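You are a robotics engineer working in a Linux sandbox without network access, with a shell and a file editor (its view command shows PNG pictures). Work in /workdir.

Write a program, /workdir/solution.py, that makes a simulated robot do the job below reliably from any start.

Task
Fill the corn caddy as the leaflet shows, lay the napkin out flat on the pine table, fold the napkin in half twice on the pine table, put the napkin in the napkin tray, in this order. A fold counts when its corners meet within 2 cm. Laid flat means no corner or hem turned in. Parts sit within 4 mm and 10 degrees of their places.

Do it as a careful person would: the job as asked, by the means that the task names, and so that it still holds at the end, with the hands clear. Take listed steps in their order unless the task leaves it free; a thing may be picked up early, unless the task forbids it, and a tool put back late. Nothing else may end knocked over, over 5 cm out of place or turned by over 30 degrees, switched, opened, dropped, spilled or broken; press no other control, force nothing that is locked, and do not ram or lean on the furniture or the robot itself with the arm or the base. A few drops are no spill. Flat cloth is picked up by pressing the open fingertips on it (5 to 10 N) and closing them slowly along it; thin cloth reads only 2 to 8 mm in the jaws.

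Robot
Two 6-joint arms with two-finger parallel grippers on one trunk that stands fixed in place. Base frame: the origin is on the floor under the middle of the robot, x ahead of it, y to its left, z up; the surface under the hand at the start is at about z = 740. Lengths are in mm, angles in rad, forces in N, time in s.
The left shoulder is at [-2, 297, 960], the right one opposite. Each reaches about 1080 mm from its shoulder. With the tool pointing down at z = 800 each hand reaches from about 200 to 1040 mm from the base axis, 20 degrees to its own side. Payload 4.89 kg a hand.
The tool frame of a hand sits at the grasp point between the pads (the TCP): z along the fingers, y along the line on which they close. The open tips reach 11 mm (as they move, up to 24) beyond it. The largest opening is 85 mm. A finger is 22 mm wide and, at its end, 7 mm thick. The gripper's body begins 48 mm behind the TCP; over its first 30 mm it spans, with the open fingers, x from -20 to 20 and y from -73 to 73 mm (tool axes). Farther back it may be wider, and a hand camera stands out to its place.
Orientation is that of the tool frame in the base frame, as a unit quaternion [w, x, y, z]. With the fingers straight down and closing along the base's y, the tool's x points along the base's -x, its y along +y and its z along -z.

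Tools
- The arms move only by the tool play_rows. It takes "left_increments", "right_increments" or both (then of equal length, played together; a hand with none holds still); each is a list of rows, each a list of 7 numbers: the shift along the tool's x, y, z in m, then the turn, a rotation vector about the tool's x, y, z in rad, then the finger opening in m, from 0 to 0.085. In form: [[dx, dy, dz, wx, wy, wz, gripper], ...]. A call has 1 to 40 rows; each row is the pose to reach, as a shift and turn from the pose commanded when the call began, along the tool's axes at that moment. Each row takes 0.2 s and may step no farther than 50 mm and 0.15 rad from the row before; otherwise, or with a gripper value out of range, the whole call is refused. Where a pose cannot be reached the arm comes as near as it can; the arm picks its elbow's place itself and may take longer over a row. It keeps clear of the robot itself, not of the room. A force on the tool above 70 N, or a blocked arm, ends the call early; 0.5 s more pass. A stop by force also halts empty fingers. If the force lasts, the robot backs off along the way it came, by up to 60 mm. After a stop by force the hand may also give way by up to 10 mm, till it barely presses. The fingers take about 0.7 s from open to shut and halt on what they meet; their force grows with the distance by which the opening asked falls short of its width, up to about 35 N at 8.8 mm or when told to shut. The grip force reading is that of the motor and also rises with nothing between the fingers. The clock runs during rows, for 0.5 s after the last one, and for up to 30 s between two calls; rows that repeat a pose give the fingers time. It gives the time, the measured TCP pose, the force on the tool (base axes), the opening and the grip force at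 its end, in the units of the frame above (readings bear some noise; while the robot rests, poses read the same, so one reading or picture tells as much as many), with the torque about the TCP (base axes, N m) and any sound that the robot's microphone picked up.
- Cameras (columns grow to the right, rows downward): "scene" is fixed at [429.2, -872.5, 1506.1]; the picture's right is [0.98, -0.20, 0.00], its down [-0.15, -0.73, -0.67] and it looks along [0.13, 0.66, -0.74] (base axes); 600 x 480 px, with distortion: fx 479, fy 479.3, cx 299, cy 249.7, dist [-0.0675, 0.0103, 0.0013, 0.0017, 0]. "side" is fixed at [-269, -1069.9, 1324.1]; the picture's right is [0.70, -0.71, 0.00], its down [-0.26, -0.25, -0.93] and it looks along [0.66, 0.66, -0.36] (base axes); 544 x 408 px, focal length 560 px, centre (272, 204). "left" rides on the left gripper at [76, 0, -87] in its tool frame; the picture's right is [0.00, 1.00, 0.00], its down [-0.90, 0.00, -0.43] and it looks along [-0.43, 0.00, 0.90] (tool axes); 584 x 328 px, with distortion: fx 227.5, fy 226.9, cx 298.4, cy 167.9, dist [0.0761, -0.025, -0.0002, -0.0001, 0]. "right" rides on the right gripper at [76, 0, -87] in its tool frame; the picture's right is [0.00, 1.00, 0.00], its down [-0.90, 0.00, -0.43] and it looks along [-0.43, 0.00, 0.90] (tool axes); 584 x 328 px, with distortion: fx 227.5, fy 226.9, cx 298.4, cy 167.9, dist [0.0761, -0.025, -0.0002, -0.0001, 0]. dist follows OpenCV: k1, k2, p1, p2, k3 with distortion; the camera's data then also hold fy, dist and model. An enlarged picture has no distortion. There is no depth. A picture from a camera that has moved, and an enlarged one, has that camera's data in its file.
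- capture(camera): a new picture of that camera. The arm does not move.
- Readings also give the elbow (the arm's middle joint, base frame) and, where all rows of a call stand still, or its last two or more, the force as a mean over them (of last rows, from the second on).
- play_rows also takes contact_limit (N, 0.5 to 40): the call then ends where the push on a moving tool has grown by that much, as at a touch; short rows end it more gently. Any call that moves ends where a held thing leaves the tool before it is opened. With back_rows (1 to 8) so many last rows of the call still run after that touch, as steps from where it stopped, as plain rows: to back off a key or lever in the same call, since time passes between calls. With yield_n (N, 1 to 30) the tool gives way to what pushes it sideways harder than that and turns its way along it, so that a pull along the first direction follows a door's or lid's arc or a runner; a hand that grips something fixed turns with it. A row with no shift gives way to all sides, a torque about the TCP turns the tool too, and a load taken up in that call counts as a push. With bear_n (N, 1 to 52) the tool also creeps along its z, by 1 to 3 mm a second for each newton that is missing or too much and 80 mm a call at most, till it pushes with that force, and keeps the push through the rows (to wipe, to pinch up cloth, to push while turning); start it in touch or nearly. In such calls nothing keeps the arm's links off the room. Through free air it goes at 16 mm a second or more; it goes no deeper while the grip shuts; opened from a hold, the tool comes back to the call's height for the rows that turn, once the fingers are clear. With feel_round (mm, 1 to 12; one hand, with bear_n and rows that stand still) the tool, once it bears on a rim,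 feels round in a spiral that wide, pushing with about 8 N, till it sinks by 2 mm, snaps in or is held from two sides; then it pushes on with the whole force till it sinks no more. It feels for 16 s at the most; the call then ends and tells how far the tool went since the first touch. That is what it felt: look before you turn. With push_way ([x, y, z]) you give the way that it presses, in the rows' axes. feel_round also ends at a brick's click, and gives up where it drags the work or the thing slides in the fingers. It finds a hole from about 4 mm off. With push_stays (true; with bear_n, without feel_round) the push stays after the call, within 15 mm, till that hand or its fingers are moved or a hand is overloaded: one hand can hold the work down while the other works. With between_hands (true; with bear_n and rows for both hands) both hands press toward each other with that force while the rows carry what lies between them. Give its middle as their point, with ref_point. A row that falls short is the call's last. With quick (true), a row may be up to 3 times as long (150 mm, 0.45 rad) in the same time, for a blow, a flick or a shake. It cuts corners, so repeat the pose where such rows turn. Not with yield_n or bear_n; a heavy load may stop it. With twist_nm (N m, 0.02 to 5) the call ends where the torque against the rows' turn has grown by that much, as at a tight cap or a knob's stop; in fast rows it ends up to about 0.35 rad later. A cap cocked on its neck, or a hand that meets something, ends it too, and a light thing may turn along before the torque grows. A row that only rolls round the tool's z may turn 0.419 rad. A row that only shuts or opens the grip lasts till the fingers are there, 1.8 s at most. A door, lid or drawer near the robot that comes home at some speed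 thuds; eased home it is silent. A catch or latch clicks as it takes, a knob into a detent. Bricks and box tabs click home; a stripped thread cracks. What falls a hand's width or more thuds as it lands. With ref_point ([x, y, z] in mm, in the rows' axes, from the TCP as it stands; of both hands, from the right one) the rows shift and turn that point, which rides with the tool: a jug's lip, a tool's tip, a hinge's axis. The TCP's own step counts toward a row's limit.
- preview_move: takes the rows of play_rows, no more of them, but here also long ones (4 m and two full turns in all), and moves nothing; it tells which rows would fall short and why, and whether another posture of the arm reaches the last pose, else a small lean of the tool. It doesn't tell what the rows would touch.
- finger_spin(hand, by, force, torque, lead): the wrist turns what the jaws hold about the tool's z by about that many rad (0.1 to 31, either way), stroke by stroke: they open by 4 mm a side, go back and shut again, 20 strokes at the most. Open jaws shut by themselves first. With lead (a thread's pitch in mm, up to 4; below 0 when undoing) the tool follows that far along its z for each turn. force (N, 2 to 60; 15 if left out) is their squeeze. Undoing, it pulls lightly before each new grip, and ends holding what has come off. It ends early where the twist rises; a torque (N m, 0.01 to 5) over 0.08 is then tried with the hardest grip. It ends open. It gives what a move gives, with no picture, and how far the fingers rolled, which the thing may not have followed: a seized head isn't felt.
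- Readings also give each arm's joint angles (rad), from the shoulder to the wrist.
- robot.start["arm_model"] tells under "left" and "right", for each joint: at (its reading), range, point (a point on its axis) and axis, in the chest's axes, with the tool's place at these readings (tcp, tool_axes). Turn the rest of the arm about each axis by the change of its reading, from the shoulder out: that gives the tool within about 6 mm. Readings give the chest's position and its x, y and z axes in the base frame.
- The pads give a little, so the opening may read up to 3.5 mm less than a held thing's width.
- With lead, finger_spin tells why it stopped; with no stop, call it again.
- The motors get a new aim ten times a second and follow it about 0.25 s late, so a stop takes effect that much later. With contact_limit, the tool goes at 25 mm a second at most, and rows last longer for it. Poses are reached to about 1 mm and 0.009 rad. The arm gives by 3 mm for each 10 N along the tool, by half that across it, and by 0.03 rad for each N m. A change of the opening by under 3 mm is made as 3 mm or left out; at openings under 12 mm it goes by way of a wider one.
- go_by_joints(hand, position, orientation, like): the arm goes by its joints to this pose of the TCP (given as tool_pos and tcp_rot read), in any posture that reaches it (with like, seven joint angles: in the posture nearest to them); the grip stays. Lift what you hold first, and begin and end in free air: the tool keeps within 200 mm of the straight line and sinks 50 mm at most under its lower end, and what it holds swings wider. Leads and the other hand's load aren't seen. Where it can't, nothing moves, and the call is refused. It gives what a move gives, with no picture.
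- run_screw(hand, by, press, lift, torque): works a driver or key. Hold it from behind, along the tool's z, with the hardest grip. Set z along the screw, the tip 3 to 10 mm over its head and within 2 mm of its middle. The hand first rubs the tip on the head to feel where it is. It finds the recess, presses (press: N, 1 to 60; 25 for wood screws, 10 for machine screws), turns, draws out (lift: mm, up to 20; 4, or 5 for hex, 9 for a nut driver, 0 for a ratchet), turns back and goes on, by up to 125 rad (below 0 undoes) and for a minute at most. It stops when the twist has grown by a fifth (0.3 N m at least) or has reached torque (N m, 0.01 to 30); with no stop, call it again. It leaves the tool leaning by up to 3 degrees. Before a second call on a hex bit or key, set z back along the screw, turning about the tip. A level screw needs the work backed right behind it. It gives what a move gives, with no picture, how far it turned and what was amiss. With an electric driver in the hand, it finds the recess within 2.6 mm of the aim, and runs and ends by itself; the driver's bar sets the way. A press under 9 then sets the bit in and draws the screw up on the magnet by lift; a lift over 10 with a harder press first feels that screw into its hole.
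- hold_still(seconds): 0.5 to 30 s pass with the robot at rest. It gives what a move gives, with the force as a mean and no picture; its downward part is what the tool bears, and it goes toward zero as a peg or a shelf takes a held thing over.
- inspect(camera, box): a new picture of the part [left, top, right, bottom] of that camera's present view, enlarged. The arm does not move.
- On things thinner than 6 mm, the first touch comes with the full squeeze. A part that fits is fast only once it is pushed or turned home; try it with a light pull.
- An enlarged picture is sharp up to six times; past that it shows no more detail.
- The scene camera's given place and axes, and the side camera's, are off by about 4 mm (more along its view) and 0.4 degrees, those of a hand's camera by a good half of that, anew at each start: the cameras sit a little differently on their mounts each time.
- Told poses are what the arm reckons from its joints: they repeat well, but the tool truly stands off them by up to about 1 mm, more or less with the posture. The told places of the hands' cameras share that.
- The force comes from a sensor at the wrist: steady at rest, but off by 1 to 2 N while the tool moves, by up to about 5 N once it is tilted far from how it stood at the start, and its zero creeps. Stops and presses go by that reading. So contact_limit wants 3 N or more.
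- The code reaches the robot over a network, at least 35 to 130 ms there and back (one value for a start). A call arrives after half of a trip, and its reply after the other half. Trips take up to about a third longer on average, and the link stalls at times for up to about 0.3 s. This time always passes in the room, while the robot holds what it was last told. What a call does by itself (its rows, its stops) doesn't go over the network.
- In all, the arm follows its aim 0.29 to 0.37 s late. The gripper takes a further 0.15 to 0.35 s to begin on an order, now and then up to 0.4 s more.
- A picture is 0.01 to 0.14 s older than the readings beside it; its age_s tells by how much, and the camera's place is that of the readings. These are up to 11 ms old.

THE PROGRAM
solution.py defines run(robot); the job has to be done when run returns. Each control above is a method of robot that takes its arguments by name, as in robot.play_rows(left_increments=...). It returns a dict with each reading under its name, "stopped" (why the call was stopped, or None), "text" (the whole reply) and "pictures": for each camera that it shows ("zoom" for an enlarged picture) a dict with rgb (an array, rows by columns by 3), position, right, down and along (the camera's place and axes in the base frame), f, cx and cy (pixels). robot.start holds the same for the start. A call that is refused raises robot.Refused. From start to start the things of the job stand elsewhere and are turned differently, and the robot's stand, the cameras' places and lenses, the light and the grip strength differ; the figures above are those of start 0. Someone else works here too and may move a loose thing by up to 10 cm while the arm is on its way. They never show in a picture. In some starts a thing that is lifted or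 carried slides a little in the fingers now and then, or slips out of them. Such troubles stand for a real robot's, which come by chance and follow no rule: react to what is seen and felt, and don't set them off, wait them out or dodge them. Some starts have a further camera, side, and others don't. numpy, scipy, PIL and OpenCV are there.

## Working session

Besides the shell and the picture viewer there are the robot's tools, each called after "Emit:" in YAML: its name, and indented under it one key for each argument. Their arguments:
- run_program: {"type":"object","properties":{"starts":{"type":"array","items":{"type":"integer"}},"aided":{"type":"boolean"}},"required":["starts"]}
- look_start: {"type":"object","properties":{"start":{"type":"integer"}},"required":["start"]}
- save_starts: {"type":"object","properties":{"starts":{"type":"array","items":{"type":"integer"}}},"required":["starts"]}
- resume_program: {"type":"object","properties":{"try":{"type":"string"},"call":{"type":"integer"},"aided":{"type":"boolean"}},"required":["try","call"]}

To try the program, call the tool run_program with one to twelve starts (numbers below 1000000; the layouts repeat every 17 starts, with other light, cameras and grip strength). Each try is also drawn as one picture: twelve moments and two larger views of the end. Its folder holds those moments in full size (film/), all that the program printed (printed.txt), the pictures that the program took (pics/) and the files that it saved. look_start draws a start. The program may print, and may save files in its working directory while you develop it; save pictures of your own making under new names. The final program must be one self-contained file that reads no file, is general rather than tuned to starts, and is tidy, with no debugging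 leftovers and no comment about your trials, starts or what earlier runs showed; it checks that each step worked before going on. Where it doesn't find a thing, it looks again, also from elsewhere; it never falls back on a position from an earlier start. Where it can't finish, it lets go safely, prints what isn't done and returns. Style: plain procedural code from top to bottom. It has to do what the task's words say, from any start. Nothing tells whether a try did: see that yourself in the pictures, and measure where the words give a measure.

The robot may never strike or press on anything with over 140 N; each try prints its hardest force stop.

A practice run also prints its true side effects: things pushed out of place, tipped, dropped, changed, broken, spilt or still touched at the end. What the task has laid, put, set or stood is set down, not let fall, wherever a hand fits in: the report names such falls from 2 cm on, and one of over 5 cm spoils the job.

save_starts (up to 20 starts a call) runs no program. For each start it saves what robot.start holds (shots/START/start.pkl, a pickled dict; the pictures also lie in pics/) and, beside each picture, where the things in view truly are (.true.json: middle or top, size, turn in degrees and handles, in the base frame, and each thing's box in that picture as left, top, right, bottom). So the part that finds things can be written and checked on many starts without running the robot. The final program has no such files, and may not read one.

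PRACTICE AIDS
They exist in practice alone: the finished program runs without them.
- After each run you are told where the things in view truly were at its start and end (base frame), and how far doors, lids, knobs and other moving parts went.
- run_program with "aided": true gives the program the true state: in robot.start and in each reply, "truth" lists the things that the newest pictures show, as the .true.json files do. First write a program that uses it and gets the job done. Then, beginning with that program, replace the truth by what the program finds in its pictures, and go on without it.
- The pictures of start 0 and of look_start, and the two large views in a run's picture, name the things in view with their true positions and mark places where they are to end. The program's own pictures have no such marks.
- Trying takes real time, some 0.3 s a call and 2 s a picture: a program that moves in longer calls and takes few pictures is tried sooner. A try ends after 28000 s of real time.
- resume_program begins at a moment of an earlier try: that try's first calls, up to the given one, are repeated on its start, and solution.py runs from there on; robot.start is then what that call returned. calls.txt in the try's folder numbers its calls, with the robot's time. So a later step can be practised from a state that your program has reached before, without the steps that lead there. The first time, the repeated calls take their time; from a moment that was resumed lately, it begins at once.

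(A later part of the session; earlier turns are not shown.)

```bash
cd /workdir; cat src/30_finding.py src/35_survey.py
```

```text
# ---------------------------------------------------------------- finding things

CORNER = np.array([0.0, -1050.0])   # where the maps of the table begin
CELL = 5                            # their cells' size


def cell_at(cells, places):
    return sample(cells, (places - CORNER) / CELL - 0.5)


def ramp(value, low, high):
    return np.clip((value - low) / (high - low), 0, 1)


def develop(pic):
    """Adds the picture's tones, and for each of SHADES how much each pixel looks like it, judged against the pine."""
    L = np.log(smooth(pic['rgb'], 0.6) + 6)
    tint = np.dstack([L[..., 0] - L[..., 1], L[..., 2] - L[..., 1], L[..., 1]])
    pine = (np.abs(tint[..., :2] - (0.21, -0.4)) < (0.09, 0.13)).all(2) & (tint[..., 2] > np.percentile(tint[..., 2], 80) - 0.5)
    tint -= np.median(tint[pine], 0) if pine.mean() > 0.05 else (0.21, -0.4, 5)
    r, b, light = np.moveaxis(tint, 2, 0)
    neutral = ramp(np.abs(r + 0.55 * b), 0.14, 0.07) * ramp(b, 0.6, 0.45)
    pine = (neutral > 0.9) & (np.abs(b - 0.3 * light) < 0.14) & (light > -0.8)
    sheen, shadow = (local_mean(v, pine, min(0.06 * pic['f'], 25)) for v in (b, light))
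    white = neutral * ramp(b - sheen, 0.05, 0.15)
    pic['shades'] = np.float32(np.dstack([
        ramp(b, -0.15, -0.45) * ramp(r, 0.45, 0.3), ramp(r, 0.15, 0.4) * ramp(b, 0.55, 0.4) * ramp(b + r, -0.3, 0),
        ramp(b, 0.35, 0.6) * ramp(r, -0.25, -0.1), white, np.maximum(white, neutral * ramp(light - shadow, -0.15, -0.35)),
        ramp(-r - 0.6 * b, 0.08, 0.22) * ramp(b, -0.3, -0.15),
        ramp(light, -0.3, -0.55) * ramp(r + 0.55 * b, 0.03, 0.09) * ramp(r + b, 0.55, 0.4),
        neutral * ramp(np.abs(b - sheen), 0.2, 0.12) * ramp(light, -1.1, -0.8)]))
    pic['unexplained'] = pic['shades'].copy()
    L = np.log(smooth(pic['rgb'], 0.6) + 14)
    pic['tones'] = 0.6 * L.mean(2, keepdims=True) + 1.6 * (L - L.mean(2, keepdims=True))
    return pic


def mount(pic, error):
    """Sets a hand camera's place and axes right by the error of its mount (shift and turn, in the tool frame)."""
    R = pic['tool'][1]
    pic['position'] = pic['told'][0] + R @ error[:3]
    pic['right'], pic['down'], pic['along'] = Rotation.from_rotvec(R @ error[3:]).apply(pic['told'][1:])
    return pic


def photo(points=None, hand='right'):
    """A picture of a hand's camera: all of it, or enlarged so that it just holds the points."""
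    p, R = pose(hand)
    if points is None:
        pic = capture(hand)
    else:
        first, (p0, R0) = state['lenses'][hand]
        px = project(first, (points - p) @ R @ R0.T + p0)
        size = np.array(first['rgb'].shape[1::-1], float)
        half = size * np.clip((np.ptp(px, axis=0) / size).max(), 1 / 6, 1) / 2
        centre = np.clip((px.min(0) + px.max(0)) / 2, half, size - half)
        pic = enlarge(hand, [*(centre - half), *(centre + half)])
    pic = {**pic, 'tool': (p, R), 'opening': width(hand), 'told': np.array([pic[k] for k in ('position', 'right', 'down', 'along')], float)}
    dev_keep(pic)  #dev
    return develop(mount(pic, state['mount'][hand]))


def surround(items, margin):
    points = np.vstack([placed(item, SHAPES[item['kind']]['spots'][:, :3]) for item in items])
    return np.vstack([points + margin * step for step in np.vstack([np.eye(3), -np.eye(3)])])


def visible_spots(item, pic, others=()):
    """The spots on the thing that the picture shows: their places, how squarely each is seen, and the shade it should have."""
    spots = SHAPES[item['kind']]['spots']
    points = placed(item, spots[:, :3])
    facing = ((spots[:, 3:6] @ item['R'].T) * unit(pic['position'] - points)).sum(1)
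    use = (facing > 0.2) & in_view(pic, points) & ~hidden(points, pic['position'], [item, *others])
    return points[use], facing[use], spots[use, 7].astype(int)


def likeness(item, shifts, pics):
    """How well what is still unexplained in the pictures agrees with the thing after each of the shifts."""
    total, count = np.zeros(len(shifts)), 1e-6
    for pic in pics:
        points, facing, shade = visible_spots(item, pic)
        px = np.clip(np.round(project(pic, shifts[:, None] + points)).astype(int), 0, np.array(pic['rgb'].shape[1::-1]) - 1)
        total, count = total + pic['unexplained'][px[..., 1], px[..., 0], shade] @ facing, count + facing.sum()
    return total / count


def silhouette(pic, item, shade=None):
    skin = SHAPES[item['kind']]['skin']
    px = np.round(project(pic, placed(item, skin[:, :3] if shade is None else skin[skin[:, 7] == shade, :3]))).astype(int)
    mask = np.zeros(pic['rgb'].shape[:2], np.uint8)
    px = px[((px >= 0) & (px < mask.shape[::-1])).all(1)]
    mask[px[:, 1], px[:, 0]] = 1
    return grow(mask, 1 + 3.5 * pic['f'] / dist(item['p'], pic['position']))


def account_for(item, pics):
    """Marks a thing that has been found as explained, so that it is not found again."""
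    for pic in pics:
        for shade in set(SHAPES[item['kind']]['skin'][:, 7].astype(int)):
            pic['unexplained'][silhouette(pic, item, shade), shade] = 0


def patches(shade, pics, centre, half, heights, size, most):
    """The places where all pictures show the shade over about `size`, clearest first."""
    g = np.arange(-half, half, 3.0)
    cells = centre[:2] + np.dstack(np.meshgrid(g, g)).reshape(-1, 2)
    votes = []
    for z in heights:
        points = np.c_[cells, np.full(len(cells), z)]
        maps, views = [], []
        for pic in pics:
            px = project(pic, points)
            views.append(((px >= 0) & (px < pic['rgb'].shape[1::-1])).all(1).reshape(len(g), -1))
            maps.append(smooth(sample(pic['unexplained'][..., SHADES.index(shade)], px).reshape(len(g), -1) * views[-1], size / 12))
        count = np.sum(views, 0)
        votes.append((np.sum(np.sqrt(maps) * views, 0) / np.maximum(count, min(len(pics), 2))) ** 2)
    vote = np.max(votes, 0) * (1 if size > 100 else ~cell_at(state['barred'], cells).reshape(len(g), -1))
    peaks = np.flatnonzero((vote == cv2.dilate(vote, disc(int(size / 4) + 1))) & (vote > 0.12))
    chosen = []
    for k in peaks[np.argsort(-vote.flat[peaks])]:
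        if len(chosen) < most and all(dist(cells[k], other) > size * 0.7 for other in chosen):
            chosen.append(cells[k])
    return chosen


def resting(kind, axes, spot):
    """The thing turned by `axes`, with its middle over the spot and its lowest point level with it."""
    lowest = (SHAPES[kind]['edges'][:, :3] @ axes[2]).min()
    return thing(kind, spot - at_height(axes @ SHAPES[kind]['middle'], lowest), axes)


def search(kind, near, z, postures, span, pics):
    """The thing in each posture at its likeliest place with its middle about `near`, likeliest first."""
    g = np.linspace(-span, span, 9)
    shifts = np.dstack([*np.meshgrid(g, g), np.zeros((9, 9))]).reshape(-1, 3)
    found = []
    for axes in postures:
        item = resting(kind, axes, at_height(near, z))
        like = likeness(item, shifts, pics)
        found.append({**item, 'p': item['p'] + shifts[like.argmax()], 'like': like.max()})
    return sorted(found, key=lambda item: -item['like'])


def rated(item, pics, others=()):
    """Adds how well the thing's colours agree with the pictures: all of them, and the one that marks it out."""
    _, facing, shade = map(np.concatenate, zip(*[visible_spots(item, pic, others) for pic in pics]))
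    seen = np.vstack([sample(pic['shades'], project(pic, visible_spots(item, pic, others)[0])) for pic in pics])
    agree, vivid = seen[np.arange(len(shade)), shade], shade <= SHADES.index('purple')
    if item['kind'] == 'salt':
        mark = 1 - seen[:, :3].max(1) @ facing / (facing.sum() + 1e-6)
    else:
        mark = agree[vivid] @ facing[vivid] / (facing[vivid].sum() + 1e-6)
    like = agree @ facing / (facing.sum() + 1e-6)
    return {**item, 'like': like, 'mark': mark, 'merit': item['met'] + 0.5 * like}


LEAST_MARK = {'salt': 0.9, 'chili': 0.35, 'lavender': 0.12, 'cup': 0.5, 'lid': 0.4, 'holder': 0.72}


def believable(item, others):
    """Whether a fitted part shows its lines and its colour, and is neither sunk into something else nor out of bounds."""
    spots = SHAPES[item['kind']]['spots']
    core = placed(item, spots[:, :3] - 3 * spots[:, 3:6])
    sunk = np.any([core[:, 2] < TABLE - 2] + [inside(other, core) for other in others], 0).mean()
    item['sunk'] = sunk  #dev
    return (item['met'] > 0.36 and item['mark'] > LEAST_MARK[item['kind']] and sunk < 0.12
            and state['edge'] - 10 < middle(item)[0] < state['edge'] + DEPTH + 5)


DEPTH = 495                         # the back of the table, from this far behind its edge, belongs to the standing leaflet
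FLAT = (8, 8, 0.2, 0.05, 0.05, 6)   # the play of a thing that stands flat on the table
LOOSE = (8, 8, 4, 12, 12, 12)       # and of one that may lean


def find_base(kind, pics, centre, half):
    """Finds the caddy or the seasoning board."""
    found = []
    for near in patches({'caddy': 'green', 'board': 'brown'}[kind], pics, centre, half, [TABLE + 8], 170, 3):
        rough = search(kind, near, TABLE, [turned(UP, a) for a in range(0, 360, 12)], 32, pics)[0]
        for flip in (0, 180):
            close = search(kind, rough['p'][:2], TABLE, [turned(UP, flip + a) @ rough['R'] for a in range(-6, 7, 3)], 8, pics)[0]
            found.append(rated(fit(close, pics, FLAT, (9, 4, 2)), pics))
    best = max(found, key=lambda item: item['merit'], default=None)
    return best if best and best['met'] > 0.3 and best['like'] > 0.35 else None


def support(point, bases):
    """The height of what a thing at this point rests on."""
    for base in bases:
        half = SHAPES[base['kind']]['pieces'][0]['half']
        if (np.abs((at_height(point, TABLE) - base['p']) @ base['R']) < half + 1).all():
            return TABLE + half[2] + 0.5
    return TABLE


def postures_of(tilts, step):
    return [turned(UP, a) @ turned([0, 1, 0], tilt) for tilt in tilts for a in range(0, 360, step if tilt % 180 else 360)]


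def best_of(rough, pics, known):
    found = [rated(fit(item, pics, LOOSE, (7, 4, 2), known), pics, known) for item in rough]
    dev_found(rough and rough[0]['kind'], found)  #dev
    return max((item for item in found if believable(item, known)), key=lambda item: item['merit'], default=None)


def find_part(kind, pics, centre, half, known, guesses=()):
    """Finds a loose part among what is not yet accounted for: standing or lying, and failing that askew on something."""
    shade = {'salt': 'white', 'chili': 'red', 'lavender': 'purple', 'lid': 'white'}.get(kind, 'yellow')
    bases = [item for item in known if item['kind'] in ('caddy', 'board')]
    places = patches(shade, pics, centre, half, TABLE + np.array([9, 19, 30, 42, 54]), 18 if kind == 'holder' else 30, 6)
    if kind in ('salt', 'lid'):
        places += patches({'salt': 'steel', 'lid': 'yellow'}[kind], pics, centre, half, TABLE + np.array([25, 60, 72]), 20, 4)
    rough = []
    for near in places:
        found = search(kind, near, support(near, bases), postures_of({'holder': [90], 'lid': [0]}.get(kind, [0, 90]), 20), 16, pics)
        upright = [item for item in found[2:] if item['R'][2, 2] > 0.9]
        turned_round = [item for item in found if item['R'][:, 2] @ found[0]['R'][:, 2] < -0.9][:1]
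        rough += found[:2] + upright + turned_round
    enough = max([item['like'] for item in rough], default=0) * (0.3 if kind in ('salt', 'lid') else 0.6)
    best = best_of([*guesses, *[item for item in rough if item['like'] >= enough]], pics, known)
    if best and best['met'] > 0.48:
        return best
    rough = [best] if best else []
    for near in places[:2] + places[6:7]:
        found = [item for rise in (0, 12, 24, 38) for item in
                 search(kind, near, TABLE + rise, postures_of([0, 25, 50, 75, 100, 150, 180], 40), 20, pics)]
        rough += sorted(found, key=lambda item: -item['like'])[:6]
    return best_of(rough, pics, known)


# ---------------------------------------------------------------- surveying the table

CRUISE = 892.0                      # TCP height at which the hand and its load clear everything on the table
MOST_YAW = 135                      # the right wrist's safe range either way


def yaw_of(R):
    return wrap(heading(R[:, 1]) - 90)


def route(p, R, opening=None):
    """The right hand's way to above `p` at cruising height, with the wrist turning through the middle of its range."""
    p0, R0 = pose('right')
    legs = [{'right': (at_height(p0, CRUISE),)}] if p0[2] < CRUISE - 8 else []
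    if abs(yaw_of(R) - yaw_of(R0)) > 60 or dist(p, p0) > 250:
        between = (p0 + p) / 2
        out = between[:2] - ARM_AXIS['right']
        legs.append({'right': (at_height(ARM_AXIS['right'] + unit(out) * max(dist(out, 0), 310), max(between[2], CRUISE)),
                               down((yaw_of(R) + yaw_of(R0)) / 2))})
    return legs + [{'right': (at_height(p, max(p[2], CRUISE - 8)), R, opening)}, {'right': ()}]


def reachable(p, R):
    out = dist((p - 242 * R[:, 2])[:2], ARM_AXIS['right'])
    return abs(yaw_of(R)) <= MOST_YAW and 215 < out < 860 and (out > 370 or playable(route(p, R) + [{'right': (p,)}]))


def aim_at(target, yaw, back, height, tilt=0):
    """Holds the right hand's camera `height` above the table and `back` from the target, looking along `yaw`."""
    R = down(yaw, tilt)
    hurry(route(at_height(target[:2] - back * towards(yaw), TABLE + height) - R @ (76, 0, -87), R, 85))


def find_caddy():
    """Looks for the caddy from above, first where it was last seen."""
    last = [state['caddy']['p'][:2]] if 'caddy' in state else []
    for spot in last + [pose('right')[0][:2], (450, -380), (500, -100), (500, -650), (750, -380)]:
        aim_at(np.maximum(spot, (400, -700)), 0, 70, 400)
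        pic = photo()
        caddy = find_base('caddy', [pic], pic['position'], 350)
        if caddy:
            state['caddy'] = caddy
            return True
    return False


def calibrate():
    """Finds the error of the right camera's mount from four views of the caddy."""
    caddy, pics = state['caddy'], []
    for yaw, back, height, tilt in ((100, 260, 330, 20), (100, 70, 270, 0), (0, 60, 270, 0), (-100, 70, 270, 0)):
        aim_at(caddy['p'], yaw, back, height, tilt)
        pics.append(photo(surround([caddy], 22)))
    caddy, error = find_base('caddy', pics, caddy['p'], 150) or caddy, state['mount']['right']
    stiffness = 1 / np.array([20, 20, 0.1, 0.001, 0.001, 0.1, 3, 3, 4, 0.008, 0.008, 0.008]) ** 2
    for reach in (10, 6, 3, 2, 1.5):
        found = [edges_near(caddy, mount(pic, error), reach, []) for pic in pics]
        if not all(found):
            return False
        slopes = [np.c_[lever(f, middle(caddy), np.eye(3)), -lever(f, pic['position'], pic['tool'][1])] for f, pic in zip(found, pics)]
        x = match_edges(found, slopes, stiffness, np.r_[0, 0, TABLE - caddy['p'][2], 0, 0, 0, -error], reach)[0]
        caddy, error = nudged(caddy, x, middle(caddy), np.eye(3)), error + x[6:]
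    views = [fit(caddy, [mount(pic, error)], FLAT, (2,)) for pic in pics]
    log('calib', error[:3].round(1), np.degrees(error[3:]).round(2), np.round([(v['met'], dist(v['p'], caddy['p'])) for v in views], 2).ravel())  #dev
    if any(view['met'] < 0.45 or dist(view['p'], caddy['p']) > 1 for view in views):
        return False
    state['mount']['right'], state['caddy'] = error, thing('caddy', at_height(caddy['p'], TABLE), turned(UP, heading(caddy['R'][:, 0])))
    return True


def seat_of(k):
    return thing(SEATS[k][0], placed(state['caddy'], SEATS[k][1]), np.eye(3))


def known_things(but=None):
    loose = [item for item in state['loose'] if item is not but]
    return [state['caddy'], *state['board'], *[seat_of(k) for k in state['seated']], *loose]


def table_edge(pics):
    """The x of the table's edge next to the robot: the first long step to darker on the way from the caddy."""
    steps = []
    for pic in pics:
        rgb, seen, origin = top_map(pic, state['caddy']['p'], 300, TABLE - 1)
        light = smooth(np.log(rgb.mean(2) + 6), 2)
        usable = ~grow(~seen | (light < np.percentile(light[seen], 80) - 1.3), 8)
        steps.append(np.where(usable, np.gradient(light, axis=1), 0)[np.r_[:170, 430:600], :290])
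    step = np.percentile(np.vstack(steps), 85, axis=0)
    peaks = np.flatnonzero((step == ndimage.maximum_filter1d(step, 15)) & (step >= min(0.022, step.max())))
    return origin[0] + peaks[-1]


def covered_cells(pics, known):
    """The cells of the table where no picture shows bare pine or a known thing."""
    X, Y = np.meshgrid(np.arange(240), np.arange(350))
    cells = np.dstack([CORNER + (np.dstack([X, Y]) + 0.5) * CELL, np.full(X.shape, TABLE + 2)])
    covered = cells[..., 0] > state['edge'] + 15
    for pic in pics:
        other = pic['shades'][..., SHADES.index('wood')] < 0.4
        for item in known:
            other &= ~silhouette(pic, item)
        seen = (unit(cells - pic['position']) @ pic['along'] > 0.58) & in_view(pic, cells.reshape(-1, 3)).reshape(X.shape)
        covered &= cv2.morphologyEx(np.uint8(sample(other, project(pic, cells)) | ~seen), cv2.MORPH_CLOSE, disc(2)) > 0
    return cv2.morphologyEx(np.uint8(covered), cv2.MORPH_OPEN, disc(2))


def survey(shift=(0, 0)):
    """Looks the caddy and the table behind it over from three sides and notes what is where."""
    centre = state['caddy']['p'] + (165 + shift[0], shift[1] - 10, 0)
    field = centre + np.array([(x, y, 20) for x in (-195, 195) for y in (-200, 200)])
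    wide, close = [], []
    for yaw, back, tilt in ((-90, 300, 18), (0, 170, 6), (90, 300, 18)):
        aim_at(centre, yaw, back, 470, tilt)
        wide.append(photo())
        close.append(photo(field))
    read_survey(wide, close, centre)


def read_survey(wide, close, centre):
    caddy = find_base('caddy', wide + close, state['caddy']['p'], 200) or state['caddy']
    board = find_base('board', wide + close, centre, 250)
    state.update(caddy=caddy, board=[board] if board else [], loose=[])
    state['edge'] = state.get('edge') or table_edge(wide)
    state['barred'] = cv2.morphologyEx(covered_cells(wide, known_things()), cv2.MORPH_OPEN, disc(9)) > 0
    state['barred'][:, int((state['edge'] + DEPTH) / CELL):] = True
    for item in known_things():
        account_for(item, close)
    open_seats = [k for k in range(len(SEATS)) if k not in state['seated']]
    for k in sorted(open_seats, key=lambda k: ['cup', 'lid', 'lavender', 'chili', 'holder', 'salt'].index(SEATS[k][0])):
        item = find_part(SEATS[k][0], close, centre, 340, known_things(), [seat_of(j) for j in open_seats if SEATS[j][0] == SEATS[k][0]])
        item = dev_check(SEATS[k][0], item)  #dev
        if item:
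            state['loose'].append(item)
            account_for(item, close)
    state['covered'] = covered_cells(wide, known_things())


def relief(centre, but=None, half=330):
    """The heights of everything round `centre` at 1 mm a pixel, as they are and widened by 2, 4 and 7 mm, and their origin."""
    origin = np.round(centre[:2]) - half
    places = origin + np.dstack(np.meshgrid(np.arange(2 * half), np.arange(2 * half)))
    top = np.float32(TABLE + np.maximum(8 * cell_at(state['covered'], places),
                                        np.minimum(2 * (places[..., 0] - state['edge'] - DEPTH), 280)))
    for item in known_things(but):
        points = placed(item, SHAPES[item['kind']]['skin'][:, :3])
        px = np.round(points[:, :2] - origin).astype(int)
        there = ((px >= 0) & (px < 2 * half)).all(1)
        np.maximum.at(top, (px[there, 1], px[there, 0]), points[there, 2] + 0.5)
    top = cv2.morphologyEx(top, cv2.MORPH_CLOSE, disc(5))
    return [top, *[cv2.dilate(top, disc(r)) for r in (2, 4, 7)]], origin


def hand_points(opening):
    """Points on the hand's surface, dense on its fingertips."""
    points = []
    for k, (low, high) in enumerate(hand_boxes(opening)):
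        counts = ((high - low) / (4 if k in (0, 1, 4, 5) else 12)).astype(int) + 2
        grid = np.stack(np.meshgrid(*[np.linspace(a, b, n) for a, b, n in zip(low, high, counts)]), -1).reshape(-1, 3)
        points.append(grid[(grid[:, 2] == high[2]) | (grid[:, 0] == low[0]) | (grid[:, 0] == high[0])])
    return np.vstack(points)


def crowding(ground, p, R, opening):
    """How badly the hand at this pose is hemmed in: 0 with room to spare, over 10 where it would touch."""
    maps, origin = ground
    key = ('hand', round(opening))
    if key not in state:
        state[key] = hand_points(opening)
    points = state[key] @ R.T + p
    depths = [(sample(heights, points[:, :2] - origin) + 0.7 - points[:, 2]).max() for heights in maps]
    return sum(weight * (np.clip(depth, 0, 2) / 2 + np.clip(depth, 0, 40) / 80) for weight, depth in zip((20, 6, 2, 0.7), depths))
```

```bash
cd /workdir; cat src/40_caddy.py; for f in dev/devtools.py dev/c2.py dev/e13.py dev/e15.py dev/e16.py dev/off.py build.sh dev/sum.sh dev/caddytools.py; do echo "### $f"; cat $f; done
```

```text
# ---------------------------------------------------------------- filling the caddy

# For each part: its width, the height on it that the fingertips reach down to when it stands, and where it is held lying.
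HOLDS = {'salt': (34, 40, 45), 'chili': (34, 40, 45), 'lavender': (34, 40, 45), 'cup': (50, 19, 30), 'lid': (15, 13.5, 19),
         'holder': (17.7, 34, 42)}


def turn_onto(a, b):
    return Rotation.align_vectors([b], [a])[0].as_matrix()


def grips(item):
    """The ways to take a part, as (drawback, what can be done with it then, TCP, tool axes, its width in the jaws)."""
    across, tips, hold = HOLDS[item['kind']]
    axis, tip = item['R'][:, 2], reach_of_tips(across)
    if axis[2] > 0.75:
        seats = [seat_of(k)['p'] for k in range(len(SEATS)) if SEATS[k][0] == item['kind']]
        lean = 0 if all(reachable(p + (tips + tip - 10) * UP, down(0)) for p in seats) else -20
        for yaw in range(-120, 121, 15):
            R = turn_onto(UP, axis) @ down(yaw, lean)
            for higher in (0, 9) if across > 20 else (0,):
                yield abs(yaw) / 200 + higher / 6, 'seat', placed(item, (0, 0, tips + higher - lean / 5)) - tip * R[:, 2], R, across
        return
    way, rise = heading(axis), np.degrees(np.arcsin(axis[2]))
    R = down(way, rise - 45)
    if abs(way) <= 110 and rise > -12:
        for depth in (14, 10, 7, 5):
            yield (7 - min(depth, 7), 'erect', placed(item, (0, 0, hold)) - R @ (-11, 0, tip) - depth * UP, R, across)
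    length = 2 * SHAPES[item['kind']]['middle'][2]
    for depth in (11, 6.5, 3, -4):
        for turn in (0, 180, 15, -15, 195, 165):
            R = down(wrap(way + turn))
            for along in (-6, 3, -14):
                for aside in (0, 3, -3):
                    yield (4 + max(6.5 - depth, 0) + abs(wrap(turn, 180)) / 10 + abs(along + 6) / 15 + abs(aside) / 3, 'move',
                           placed(item, (0, 0, hold + along)) + (tip - depth) * UP + aside * R[:, 1], R, across)
        for turn in (90, -90):
            R = down(wrap(way + turn))
            for aside in (0, 4, -4, 7, -7):
                yield (7 + 2 * max(6.5 - depth, 0) + abs(aside) / 4, 'move',
                       middle(item) + (reach_of_tips(length) - depth) * UP + aside * R[:, 0], R, length)


def best_grip(item):
    ground = relief(item['p'], item)
    best = None
    for drawback, purpose, p, R, across in sorted(grips(item), key=lambda grip: grip[0]):
        if best and drawback >= best['cost']:
            break
        for spare in (14, 8):
            failed = sum(dist(p, q) < 5 and abs(R[:, 1] @ Q[:, 1]) > 0.98 for q, Q in state['failed'])
            cost = drawback + (14 - spare) / 6 + crowding(ground, p, R, across + spare) + 3 * failed
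            if (best is None or cost < best['cost']) and reachable(p, R):
                best = {'cost': cost, 'purpose': purpose, 'p': p, 'R': R, 'width': across, 'opening': across + spare}
    return best


def note(old, new):
    state['loose'] = [item for item in state['loose'] if item is not old] + ([new] if new else [])
    return new


def examine(item, yaw):
    """Takes two close looks at a part, the last along `yaw`, and gives its exact pose, or None if it is not there."""
    pics, others = [], known_things(item)
    for view in (yaw - 75 * np.sign(yaw + 0.1), yaw):
        aim_at(middle(item), view, 105, 240)
        pics.append(photo(surround([item], 14)))
    found = rated(fit(item, pics, LOOSE, (6, 3, 1.5), others), pics, others)
    if found['met'] < 0.55 or not believable(found, others):
        for other in others:
            account_for(other, pics)
        found = find_part(item['kind'], pics, middle(item), 36, others, [found])
    met = found and min(fit(found, [pic], FLAT, (1.5,), others)['met'] for pic in pics)
    log('examine', item['kind'], found and 'met %.2f %.2f mark %.2f sunk %.2f moved %.1f ' % (found['met'], met, found['mark'], found['sunk'], dist(middle(found), middle(item))) + dev_error(found))  #dev
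    return note(item, found if found and met > 0.33 and dist(middle(found), middle(item)) < 25 else None)


def sits(item, k):
    off = item['p'] - seat_of(k)['p']
    log('sits', k, off.round(1), 'tilt %.1f' % np.degrees(np.arccos(min(item['R'][2, 2], 1))))  #dev
    return dist(off[:2], 0) < 3.2 and abs(off[2]) < 3 and item['R'][2, 2] > np.cos(np.radians(8))


def lower(p, force, step=5):
    """Takes the right hand straight to `p` until it meets something, and tells how far short it stopped."""
    glide([{'right': (p,)}], step=step, contact_limit=force)
    return pose('right')[0][2] - p[2]


def in_world(held):
    p, R = pose('right')
    return thing(held['kind'], p + R @ held['p'], R @ held['R'])


def in_tool(item):
    p, R = pose('right')
    return thing(item['kind'], R.T @ (item['p'] - p), R.T @ item['R'])


def gripping(across):
    return across - 6 < width('right') < across + 5


def let_go():
    """Opens the right hand a little, draws it back and raises it."""
    p, R = pose('right')
    glide([{'right': (None, None, min(width('right') + 12, 85)), 'rows': 2}, {'right': ()}, {'right': ()},
           {'right': (p - 28 * R[:, 2] + 8 * UP,), 'rows': 2}, {'right': (at_height(p - 28 * R[:, 2], max(CRUISE, p[2] + 36)),)}])


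def pick(item, grip):
    """Takes the part and lifts it. Gives its pose in the tool frame, or None."""
    p, R = grip['p'], grip['R']
    hurry(route(p, R, grip['opening']))
    glide([{'right': (at_height(p, min(p[2] + 55, CRUISE)),)}])
    short = lower(p, 5)
    if short > 3.5:
        log('BLOCKED', short)  #dev
        state['failed'].append((p, R))
        glide([{'right': (at_height(p, CRUISE),)}])
        return None
    if short > 0.8:
        glide([{'right': (pose('right')[0] + 0.8 * UP,)}])
    glide([{'right': (None, None, max(grip['width'] - 14, 0)), 'rows': 3}, {'right': ()}])
    held = in_tool(item)
    if grip['width'] == HOLDS[item['kind']][0]:
        held['R'] = turn_onto(held['R'][:, 2], held['R'][:, 2] * (1, 0, 1)) @ held['R']
        held['p'][1] = 0
    log('shut', width('right'), state['now']['right_gripper_force'], 'short %.1f' % short)  #dev
    lift = [{'right': (pose('right')[0] + 15 * UP,), 'rows': 2}, {'right': (at_height(p, CRUISE),)}]
    if gripping(grip['width']) and glide(lift, carrying=True) and gripping(grip['width']):
        return held
    state['failed'].append((p, R))
    let_go()
    return None


def see_held(held, pic, others=()):
    """Measures where the part sits in the fingers, also after it has slid. Gives None if it cannot be made out."""
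    R, play = pic['tool'][1], (3, 0.7, 3, 1, 2.5, 1)
    item = in_world(held)
    found = fit(item, [pic], play, (4, 2, 1.5), others, R)
    if found['met'] < 0.62:
        slid = [nudged(item, np.array([x, 0, z, 0, turn, 0]), pic['tool'][0] + 14 * R[:, 2], R)
                for x in (-8, 0, 8) for z in (-8, 0, 8, 16) for turn in (-0.6, -0.3, 0, 0.3, 0.6)]
        slid = sorted(slid, key=lambda start: -fit(start, [pic], play, (6,), others, R)['met'])[:6]
        found = max([found] + [fit(start, [pic], np.multiply(play, 2), (6, 4, 3, 1.5), others, R) for start in slid], key=lambda f: f['met'])
    if dist(found['p'], item['p']) > 3:
        found = fit(found, [pic], np.multiply(play, 3), (4, 3, 2, 1.5), others, R)
    new = in_tool(found)
    log('held met %.2f' % found['met'], (new['p'] - held['p']).round(1), 'turn %.1f' % np.degrees(np.arcsin(np.cross(held['R'][:, 2], new['R'][:, 2])[1])), dev_error(found))  #dev
    return new if found['met'] > 0.42 else None


def look_at_held(held, others=()):
    return see_held(held, photo(surround([in_world(held)], 14)), others)


def upright_with(held, yaw):
    """The tool's axes that stand the held part upright."""
    return turn_onto(down(yaw) @ held['R'][:, 2], UP) @ down(yaw)


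def free_place(held, grip, old):
    """A clear spot on the table near the caddy to stand or lay the held part on: the TCP, the tool's axes and the part."""
    ground = relief(state['caddy']['p'] + (100, 0, 0), old, 520)
    room = cv2.distanceTransform(np.uint8(ground[0][0] < TABLE + 3), cv2.DIST_L2, 5)
    spots = ground[1] + np.dstack(np.meshgrid(np.arange(100, 940, 20), np.arange(100, 940, 20))).reshape(-1, 2)
    spots = spots[(spots[:, 0] > state['edge'] + 95) & (dist(spots, ARM_AXIS['right']) > 310)]
    lack = np.clip(80 - sample(room, spots - ground[1]), 0, None)
    if grip['purpose'] == 'move':
        turn = heading(down(0) @ held['R'][:, 2])
        options = [down(wrap(way - turn)) for way in (0, 40, -40, 75, -75)]
        options = [turn_onto(R @ held['R'][:, 2], R @ held['R'][:, 2] * (1, 1, 0)) @ R for R in options]
    else:
        options = [upright_with(held, yaw) for yaw in (90, -90, 60, -60, 120, -120)]
    best = None
    for spot in spots[np.argsort(8 * lack + dist(spots, state['caddy']['p'][:2]))[:60]]:
        for R in options:
            item = resting(held['kind'], R @ held['R'], at_height(spot, TABLE))
            p = item['p'] - R @ held['p']
            cost = crowding(ground, p + 12 * UP, R, grip['opening'] + 10)
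            if (best is None or cost < best[0]) and reachable(p - 4 * UP, R):
                best = cost, p, R, item
        if best and best[0] == 0:
            break
    return best[1:]


def put_down(held, grip, old):
    """Stands or lays the held part on a clear spot, and gives where it is then."""
    p, R, item = free_place(held, grip, old)
    if not glide(route(p, R), carrying=True):
        let_go()
        return None
    if grip['purpose'] != 'move':
        held = look_at_held(held) or held
        R = upright_with(held, yaw_of(R))
        item = resting(held['kind'], R @ held['R'], at_height(middle(item), TABLE))
        p = item['p'] - R @ held['p']
    carried = glide([{'right': (p + 24 * UP, R)}], carrying=True)
    if carried:
        lower(p - 4 * UP, 4)
        log('put down short %.1f' % (pose('right')[0][2] - p[2]))  #dev
    let_go()
    return item if carried else None


def seat_pose(held, k, yaw):
    R = upright_with(held, yaw)
    return seat_of(k)['p'] - R @ held['p'], R


def see_caddy(pic, others):
    caddy = fit(state['caddy'], [pic], (3, 3, 0.5, 0.1, 0.1, 1.5), (5, 2, 1.5), others)
    log('caddy met %.2f' % caddy['met'], (caddy['p'] - state['caddy']['p']).round(1))  #dev
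    if caddy['met'] < 0.42:
        return False
    state['caddy'] = thing('caddy', caddy['p'], turned(UP, heading(caddy['R'][:, 0])))
    return True


def seat(held, k, grip, old):
    """Sets the held part into its place on the caddy. Gives where it is then, or None if that is not known."""
    depth = SEATS[k][2] - SEATS[k][1][2]
    for aside in (0, 0, 1.5, -1.5, 3, -3):
        ground = relief(state['caddy']['p'], old)
        wished = 0 if held['R'][2, 2] < -0.85 else np.sign(SEATS[k][1][0]) * 90
        poses = {yaw: seat_pose(held, k, yaw) for yaw in range(-130, 131, 10)}
        yaws = sorted(poses, key=lambda yaw: abs(yaw - wished) / 100 + crowding(ground, *poses[yaw], grip['width'] + 12))
        yaw = next((yaw for yaw in yaws if reachable(poses[yaw][0] - 3 * UP, poses[yaw][1])), yaws[0])
        if not (glide(route(*poses[yaw]), carrying=True) and gripping(grip['width'])):
            break
        others = known_things(old)[1:]
        pic = photo()
        if not see_caddy(pic, [in_world(held)] + others):
            state['caddy'] = find_base('caddy', [pic], state['caddy']['p'], 200) or state['caddy']
            continue
        held = look_at_held(held) or held
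        p, R = seat_pose(held, k, yaw)
        if not glide([{'right': (p + (depth + 12) * UP, R)}, {'right': ()}], carrying=True):
            break
        pic = photo(surround([in_world(held), {**in_world(held), 'p': seat_of(k)['p']}], 20))
        again = see_held(held, pic) or held
        held = again if dist(again['p'], held['p']) > 2.5 else held
        if not see_caddy(pic, [in_world(held)] + others):
            continue
        p, R = seat_pose(held, k, yaw)
        p = p + aside * at_height(towards(yaw), 0)
        if not glide([{'right': (p + (depth + 3) * UP, R)}, {'right': ()}], carrying=True):
            break
        short = lower(p + (depth - 5) * UP, 5, 2) + depth - 5
        if short < depth - 3.5:
            short = lower(p - 1.5 * UP, 7, 4) - 1.5
        log('seat', k, 'yaw', yaw, 'short %.1f' % short, state['now']['right_force'])  #dev
        if not gripping(grip['width']):
            break
        if short < min(depth - 3.5, 9):
            held = look_at_held(held, known_things(old)) or held
            item = in_world(held)
            off = item['p'] - seat_of(k)['p']
            if dist(off[:2], 0) < 6 and off[2] < 3.5 and item['R'][2, 2] > np.cos(np.radians(12)):
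                let_go()
                return seat_of(k)
    if not gripping(grip['width']):
        let_go()
        return None
    return put_down(held, grip, old)


def handle(item, k):
    """Moves a part one step on towards its seat: onto a clear spot, upright, or into the seat. Gives where it is then."""
    grip = best_grip(item)
    log('grip', item['kind'], grip and (grip['purpose'], round(grip['cost'], 1), round(yaw_of(grip['R'])), grip['opening']))  #dev
    held = grip and pick(item, grip)
    if not held:
        return item
    if grip['purpose'] == 'seat' or (grip['purpose'] == 'erect' and item['kind'] == 'holder'):
        return note(item, seat(held, k, grip, item))
    return note(item, put_down(held, grip, item))


def fill_one(seats):
    """Brings the part that is easiest to take into one of these seats, and tells whether it is seen to sit there."""
    item, misses = None, 0
    for attempt in range(14):
        if item is None:
            choices = [(best_grip(part), k, part) for k in seats for part in state['loose'] if part['kind'] == SEATS[k][0]]
            choices = [(grip['cost'], k, part) for grip, k, part in choices if grip]
            if not choices:
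                survey([(0, 0), (0, -170), (0, 170), (-110, 0), (90, 0)][misses % 5])
                misses += 1
                continue
            _, k, item = min(choices, key=lambda choice: choice[0])
        grip = best_grip(item)
        at_seat = dist(item['p'], seat_of(k)['p']) < 5
        item = examine(item, 75 * np.sign(SEATS[k][1][0] + 1) if at_seat or not grip else np.clip(yaw_of(grip['R']), -110, 110))
        if item and sits(item, k):
            note(item, None)
            state['seated'].append(k)
            return True
        item = item and handle(item, k)
        if item is None:
            survey()
    return False


def check_seats():
    """Looks at the caddy from two sides and keeps only those parts on the list that are seen in their seats."""
    pics = []
    for yaw in (90, -90):
        aim_at(state['caddy']['p'], yaw, 150, 300, 5)
        pics.append(photo(surround([state['caddy'], *map(seat_of, state['seated'])], 25)))
    state['caddy'] = find_base('caddy', pics, state['caddy']['p'], 200) or state['caddy']
    things, seen = known_things(), []
    for k in state['seated']:
        others = [other for other in things if other['kind'] == 'caddy' or dist(other['p'], seat_of(k)['p']) > 1]
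        item = rated(fit(seat_of(k), pics, (2, 2, 1, 3, 3, 3), (4, 2), others), pics, others)
        log('check', k, 'met %.2f mark %.2f' % (item['met'], item['mark']))  #dev
        if believable(item, others) and sits(item, k):
            seen.append(k)
    state['seated'] = [k for k in state['seated'] if k in seen or (SEATS[k][0] == 'cup' and k + 1 in seen)]
    return len(state['seated']) == len(SEATS)


def fill_caddy():
    """Fills the caddy in the leaflet's order, and tells whether every part is in its place."""
    state.update(seated=[], loose=[], board=[], failed=[])
    if not any(find_caddy() and calibrate() for attempt in range(4)):
        return False
    for attempt in range(3):
        survey()
        for step in ((0, 1, 2), (3,), (4,), (5, 6)):
            while any(k not in state['seated'] for k in step):
                if not fill_one([k for k in step if k not in state['seated']]):
                    return False
        if check_seats():
            return True
    return False
### dev/devtools.py


import json, os
STARTS={(600,0):0,(555,78):1,(560,-1):2,(560,20):3,(554,83):4,(547,122):5,(558,54):6,(553,91):7,(556,72):8,(640,119):9,(560,8):10,(560,4):11,(561,15):12,(560,-8):13,(643,106):14,(557,60):15,(620,-22):16}
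def startno(robot):
    p=robot.start['left_tool_pos']
    return STARTS[min(STARTS,key=lambda k:np.hypot(k[0]-p[0],k[1]-p[1]))]
def log(*a):
    open('log.txt','a').write('%.1f '%state['now']['clock']+' '.join(map(str,a))+'\n')
def info():
    return str([np.round(pose(h)[0]).astype(int).tolist() for h in HANDS]).replace(' ','')+' '+str([width(h) for h in HANDS])
def truth(name):
    return [t for t in state.get('truth') or [] if t['name']==name]
def gaps():
    n=truth('napkin')
    if not n: return None
    k=np.array(n[0]['own_corners'])
    return [round(float(dist(k[i],k[j]))) for i,j in ((0,1),(2,3),(1,2),(3,0),(0,2),(1,3))]
def dev_view(rgb,seen,o,c):
    n=truth('napkin'); state['k']=state.get('k',0)+1; state['true_corners']=np.array(n[0]['own_corners']) if n else None
    np.savez_compressed('map%02d.npz'%state['k'],rgb=rgb,seen=seen,o=o,true=np.array(n[0]['own_corners']) if n else 0,open=n[0]['lies_open'] if n else 0)
    if not c: log('VIEW',state['k'],'none'); return
    fs=top_layer(c,0) if c['share']>.8 else None; b=box_of(c)
    log('VIEW',state['k'],'share %.2f'%c['share'],'open',n and n[0]['lies_open'],'miss',fs and '/'.join(str(round(m.max())) for m in fs['missing']),'box',dist(b,np.roll(b,1,0)).round().astype(int).tolist(),'gaps',gaps(),'z',n and [int(p[2]-740) for p in n[0]['own_corners']],'real',round(time.time()-state['t0']))
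def begin(robot):
    state.update(robot=robot,now=robot.start,truth=robot.start.get('truth'),t0=time.time())
    state['opening']={h:(lambda w:0 if w<15 else min(w,85))(robot.start[h+'_width']) for h in HANDS}
def shot(tag):
    p=enlarge('left',[150,100,446,270]); cv2.imwrite('s%02d_%s.jpg'%(state['k'],tag),p['rgb'][...,::-1])
def scene_shot(tag):
    m=hands_line()[0]; u=project(state['robot'].start['pictures']['scene'],at_height(m,830))
    p=enlarge('scene',[u[0]-80,u[1]-64,u[0]+80,u[1]+64]); cv2.imwrite('c%02d_%s.jpg'%(state['k'],tag),p['rgb'][...,::-1])
def corner_shots(c,fs):
    import pickle; pic=capture('right'); out=[]
    for q in fs['corners']:
        u=project(pic,at_height(q,741)); u=np.clip(u,(56,32),(527,295)); out.append(enlarge('right',[u[0]-55,u[1]-31,u[0]+55,u[1]+31]))
    pickle.dump((out,fs['rim'],state['true_corners']),open('corners%02d.pkl'%state['k'],'wb'))
def peek(tag,hand='left'):
    state['n']=state.get('n',0)+1
    p=enlarge(hand,[170,95,426,250]); cv2.imwrite('p%02d_%s.jpg'%(state['n'],tag),p['rgb'][...,::-1]); n=truth('napkin'); log(tag,info(),n and str((np.array(n[0]['own_corners'])-np.r_[hands_line()[0],740]).round().astype(int).tolist()).replace(' ',''),round(time.time()-state['t0']))
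def resumed():
    p=pose('right')[0]; state['lane']=p[:2]+(0,52)
    rgb,seen,o=top_map(state['robot'].start['pictures']['zoom'],state['lane']); c=cloth_map(rgb,seen); c['origin']=o
    return c
def tray_view():
    t=state['tray'][0]
    hurry([{'right':(at_height(state['lane']+(0,-200),1000),down(90),85),'left':([t[0],t[1]+52,1050],down(-90),85)},{'left':()}])
    rgb,seen,o=top_map(enlarge('left',[105,0,490,216]),t,z=748.); c=cloth_map(rgb,seen); c and c.update(origin=o); dev_view(rgb,seen,o,c)
def counter(tag):
    for k in range(1000):
        try: os.mkdir('/tmp/%s_%d'%(tag,k)); return k
        except FileExistsError: pass
### dev/c2.py
def run(robot):
    begin(robot)
    state['lenses']={h:(robot.start['pictures'][h],pose(h)) for h in HANDS}; state['mount']={h:np.zeros(6) for h in HANDS}
    try:
        hurry([{'left':([420,430,1080],down(-20),85)}])
        log('RESULT',fill_caddy(),'edge',state.get('edge'),'real',round(time.time()-state['t0']))
        aim_at(state['caddy']['p'],0,100,330); photo()
    finally:
        dev_save()
### dev/e13.py
def run(robot):
    begin(robot); no=startno(robot)
    i=[0,2,3,6,7,8,10,11,12,13,14,16].index(no)
    T=truth('pine table')[0]['top']; E=T[0]-395; b=truth('seasoning board')[0]; state['edge']=E-4
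    hurry([{'left':([E+230,T[1]+480,1100],down(-90),85),'right':([E+230,T[1]-180,1100],down(90),85)},{'right':()}])
    capture('right'); capture('left')
    tr=[t for t in truth('napkin tray') if 'top' in t][0]; state['tray']=np.array(tr['top'][:2]),wrap(tr['yaw'],90)
    y1=(tr['top'][1]-110*(abs(np.cos(np.radians(tr['yaw'])))+abs(np.sin(np.radians(tr['yaw']))))-8)
    state['lane']=np.array([E+230,(b['centre'][1]+120+y1)/2])
    lay=1 if tr['top'][0]<415 else -1
    state['sweep']=[28,14][i%2]; state['tray_opening']=[34,42][(i//2)%2]
    way=0; hooked=False
    while True:
        c=look_at_napkin(); fs=c['share']>.8 and flat_sheet(c); T=time.time()-state['t0']; flaw=None
        box=box_of(c); size=np.ptp(box,axis=0)
        if fs:
            off=np.array([dist(state['true_corners'][:,:2],q).min() for q in fs['rim'][:,0]+c['origin']]); log('off',off.round())
            if fs['missing'].max()<16: corner_shots(c,fs)
            if off.max()<=12 and fs['missing'].max()<=11: break
            flaw=fs['rim'][off.argmax(),0] if fs['missing'].max()<=11 else fs['rim'].reshape(-1,2)[fs['missing'].argmax()]
        if T>1500: break
        square=c['share']*SIDE**2>.86*cv2.contourArea(np.float32(box)) and size[1]>315 and c['share']>.66
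        if way and square:
            near=box[:,0].min()+c['origin'][0]-E
            log('pull',way); drag(c,-way,115 if near<10 else np.clip(385-size[0],50,120)); way=0; hooked=near<10; continue
        if flaw is not None and flaw[0]<c['middle'][0] and not hooked and c['share']>.93:
            log('hook'); drag(c,-1,200,55); way=-1; continue
        ch=choose_hem(c,flaw); heap=not ch; ch=ch or choose_tips(c); log('PASS',ch[1].round(1),bool(ch[2]))
        way=spread(*ch,heap); hooked=False
    if not (fs and fs['missing'].max()<=22): return
    log('FOLD1'); first_fold(c,fs); c=look_at_napkin()
    if not 0.43<c['share']<0.56: return
    log('FOLD2'); second_fold(c,lay); c=look_at_napkin()
    if not 0.2<c['share']<0.3 or max(gaps())>50: return
    log('TRAY'); into_tray(c,lay); t=state['tray'][0]
    hurry([{'right':(at_height(state['lane']+(0,-200),1000),down(90),85),'left':([t[0],t[1]+52,1050],down(-90),85)},{'left':()}])
    rgb,seen,o=top_map(enlarge('left',[105,0,490,216]),t,z=748.); dev_view(rgb,seen,o,cloth_map(rgb,seen))
### dev/e15.py
def run(robot):
    begin(robot); c=resumed(); state.update(bite=42,press=14,edge_in=6,tray=(np.array([535.,238]),23.),edge=349)
    second_fold(c,-1); c=look_at_napkin()
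### dev/e16.py
def slide(along,gaps,step,force,lead=3):
    p,q=pose('left')[0],pose('right')[0]; gaps=[gaps[0]]+list(gaps)
    legs=[{'left':(p+np.r_[s*along,0],None,g),'right':(q+np.r_[(s+lead)*along,0],)} for g,s in zip(gaps,step*np.arange(1,len(gaps)+1))]
    glide([{h:() for h in HANDS}]+legs+[{h:() for h in HANDS}],bear_n=force)
def run(robot):
    begin(robot); c=resumed(); V=counter('c16'); log('V',V); box=box_of(c)+c['origin']
    k=int(dist(box[0],box[1])<dist(box[1],box[2]))
    r,l=sorted([(box[k]+box[k+1])/2,(box[k+2]+box[(k+3)%4])/2],key=lambda p:p[1]); along=unit(r-l)
    w=[53,42,48,53][V]
    come_down(l+18*along,r-9*along,w); press_shut(['right'],10); peek('F')
    if V in (0,2): slide(along,closing(w),6,14)
    if V==1:
        slide(along,closing(w),4.5,14); peek('first')
        glide([{'left':(pose('left')[0]+4*UP,None,30),'rows':3},{'left':()}]); slide(along,closing(30),5,10)
    if V==3: slide(along,[*np.linspace(53,3.2,16),0,0],6.5,8)
    peek('slid'); m,f,s=hands_line()
    glide([abreast(m,f,s-1,800,rows=3),{h:() for h in HANDS}]); peek('tent')
    glide([abreast(m,f,s-1,950,rows=6),{h:() for h in HANDS}]); peek('hang')
### dev/off.py
import glob,sys,numpy as np,cv2
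for f in ('src/10_base.py','src/50_cloth.py','src/60_napkin.py'): exec(open('/workdir/'+f).read())
def log(*a): pass
def load(f):
    d=np.load(f); c=cloth_map(d['rgb'],d['seen'])
    if c: c['origin']=d['o']; c['true']=d['true']; c['rgb']=d['rgb']; c['open']=d['open']
    return c
### build.sh
#!/bin/bash
# build.sh files... -> solution.py (dev build)
cd /workdir; cat "$@" | grep -v '^ *#real ' > solution.py; python3 -c "import ast;ast.parse(open('solution.py').read())" && date
### dev/sum.sh
#!/bin/bash
for d in $(ls -d runs/$1_start* | sort -t t -k3 -n); do echo -n "${d##*_start}: "; grep -E "VIEW|pull|hook|FOLD|TRAY|LOST|PASS|SHORT|off|stopped" $d/log.txt | grep -v "force on the tool changed" | sed -E 's/^[0-9.]+ //; s/VIEW ([0-9]+) share ([0-9.]+) open [0-9.]+ miss ([^ ]*) box.*gaps (\[[^]]*\]).*real ([0-9]+)/\1=\2 \3 \4/; s/ (None|False)//; s/(=0\.([6-9]|[34][0-9]|5[3-9])[0-9]*|=1\.0.)( [0-9\/]+)? \[.*/\1\3/; s/^1=.*//; s/stopped play_rows stopped in row [0-9]+//; s/the held thing.*/slip/; s/PASS.*True/PW/; s/PASS.*/P/; s/LOST.*/LOST/; s/, /,/g; s/\. / /g' | cut -c1-60 | tr '\n' '|'; echo; done
### dev/caddytools.py
import pickle
KIND={'salt shaker':'salt','chili shaker':'chili','lavender shaker':'lavender','butter cup':'cup','butter cup lid':'lid','corn holder':'holder','corn caddy':'caddy','seasoning board':'board'}
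def dev_keep(pic):
    state.setdefault('kept',[]).append({**{k:v for k,v in pic.items()},'truth':state.get('truth'),'mount':state['mount'].copy(),'clock':state['now']['clock']})
def dev_found(kind,found): pass
def true_of(item):
    c=[t for t in state.get('truth') or [] if KIND.get(t['name'])==item['kind']]
    return min(c,key=lambda t:dist(t['centre'],middle(item))) if c else None
def dev_error(item):
    t=true_of(item)
    return '' if not t else 'ERR %s tilt %.0f/%d'%((middle(item)-t['centre']).round(1),np.degrees(np.arccos(min(1,item['R'][2,2]))),t['tilt'])
def dev_check(kind,item):
    t=item and true_of(item)
    if not item or (t and dist(t['centre'],middle(item))>5): log('DETECT',kind,item and (middle(item).round(),round(item['met'],2),round(item['like'],2)),t and t['centre'])
    return item
def dev_save():
    keep=[{k:(cv2.imencode('.png',v)[1] if k=='rgb' else v) for k,v in p.items()} for p in state.get('kept',[])]
    pickle.dump(keep,open('kept.pkl','wb'))
```

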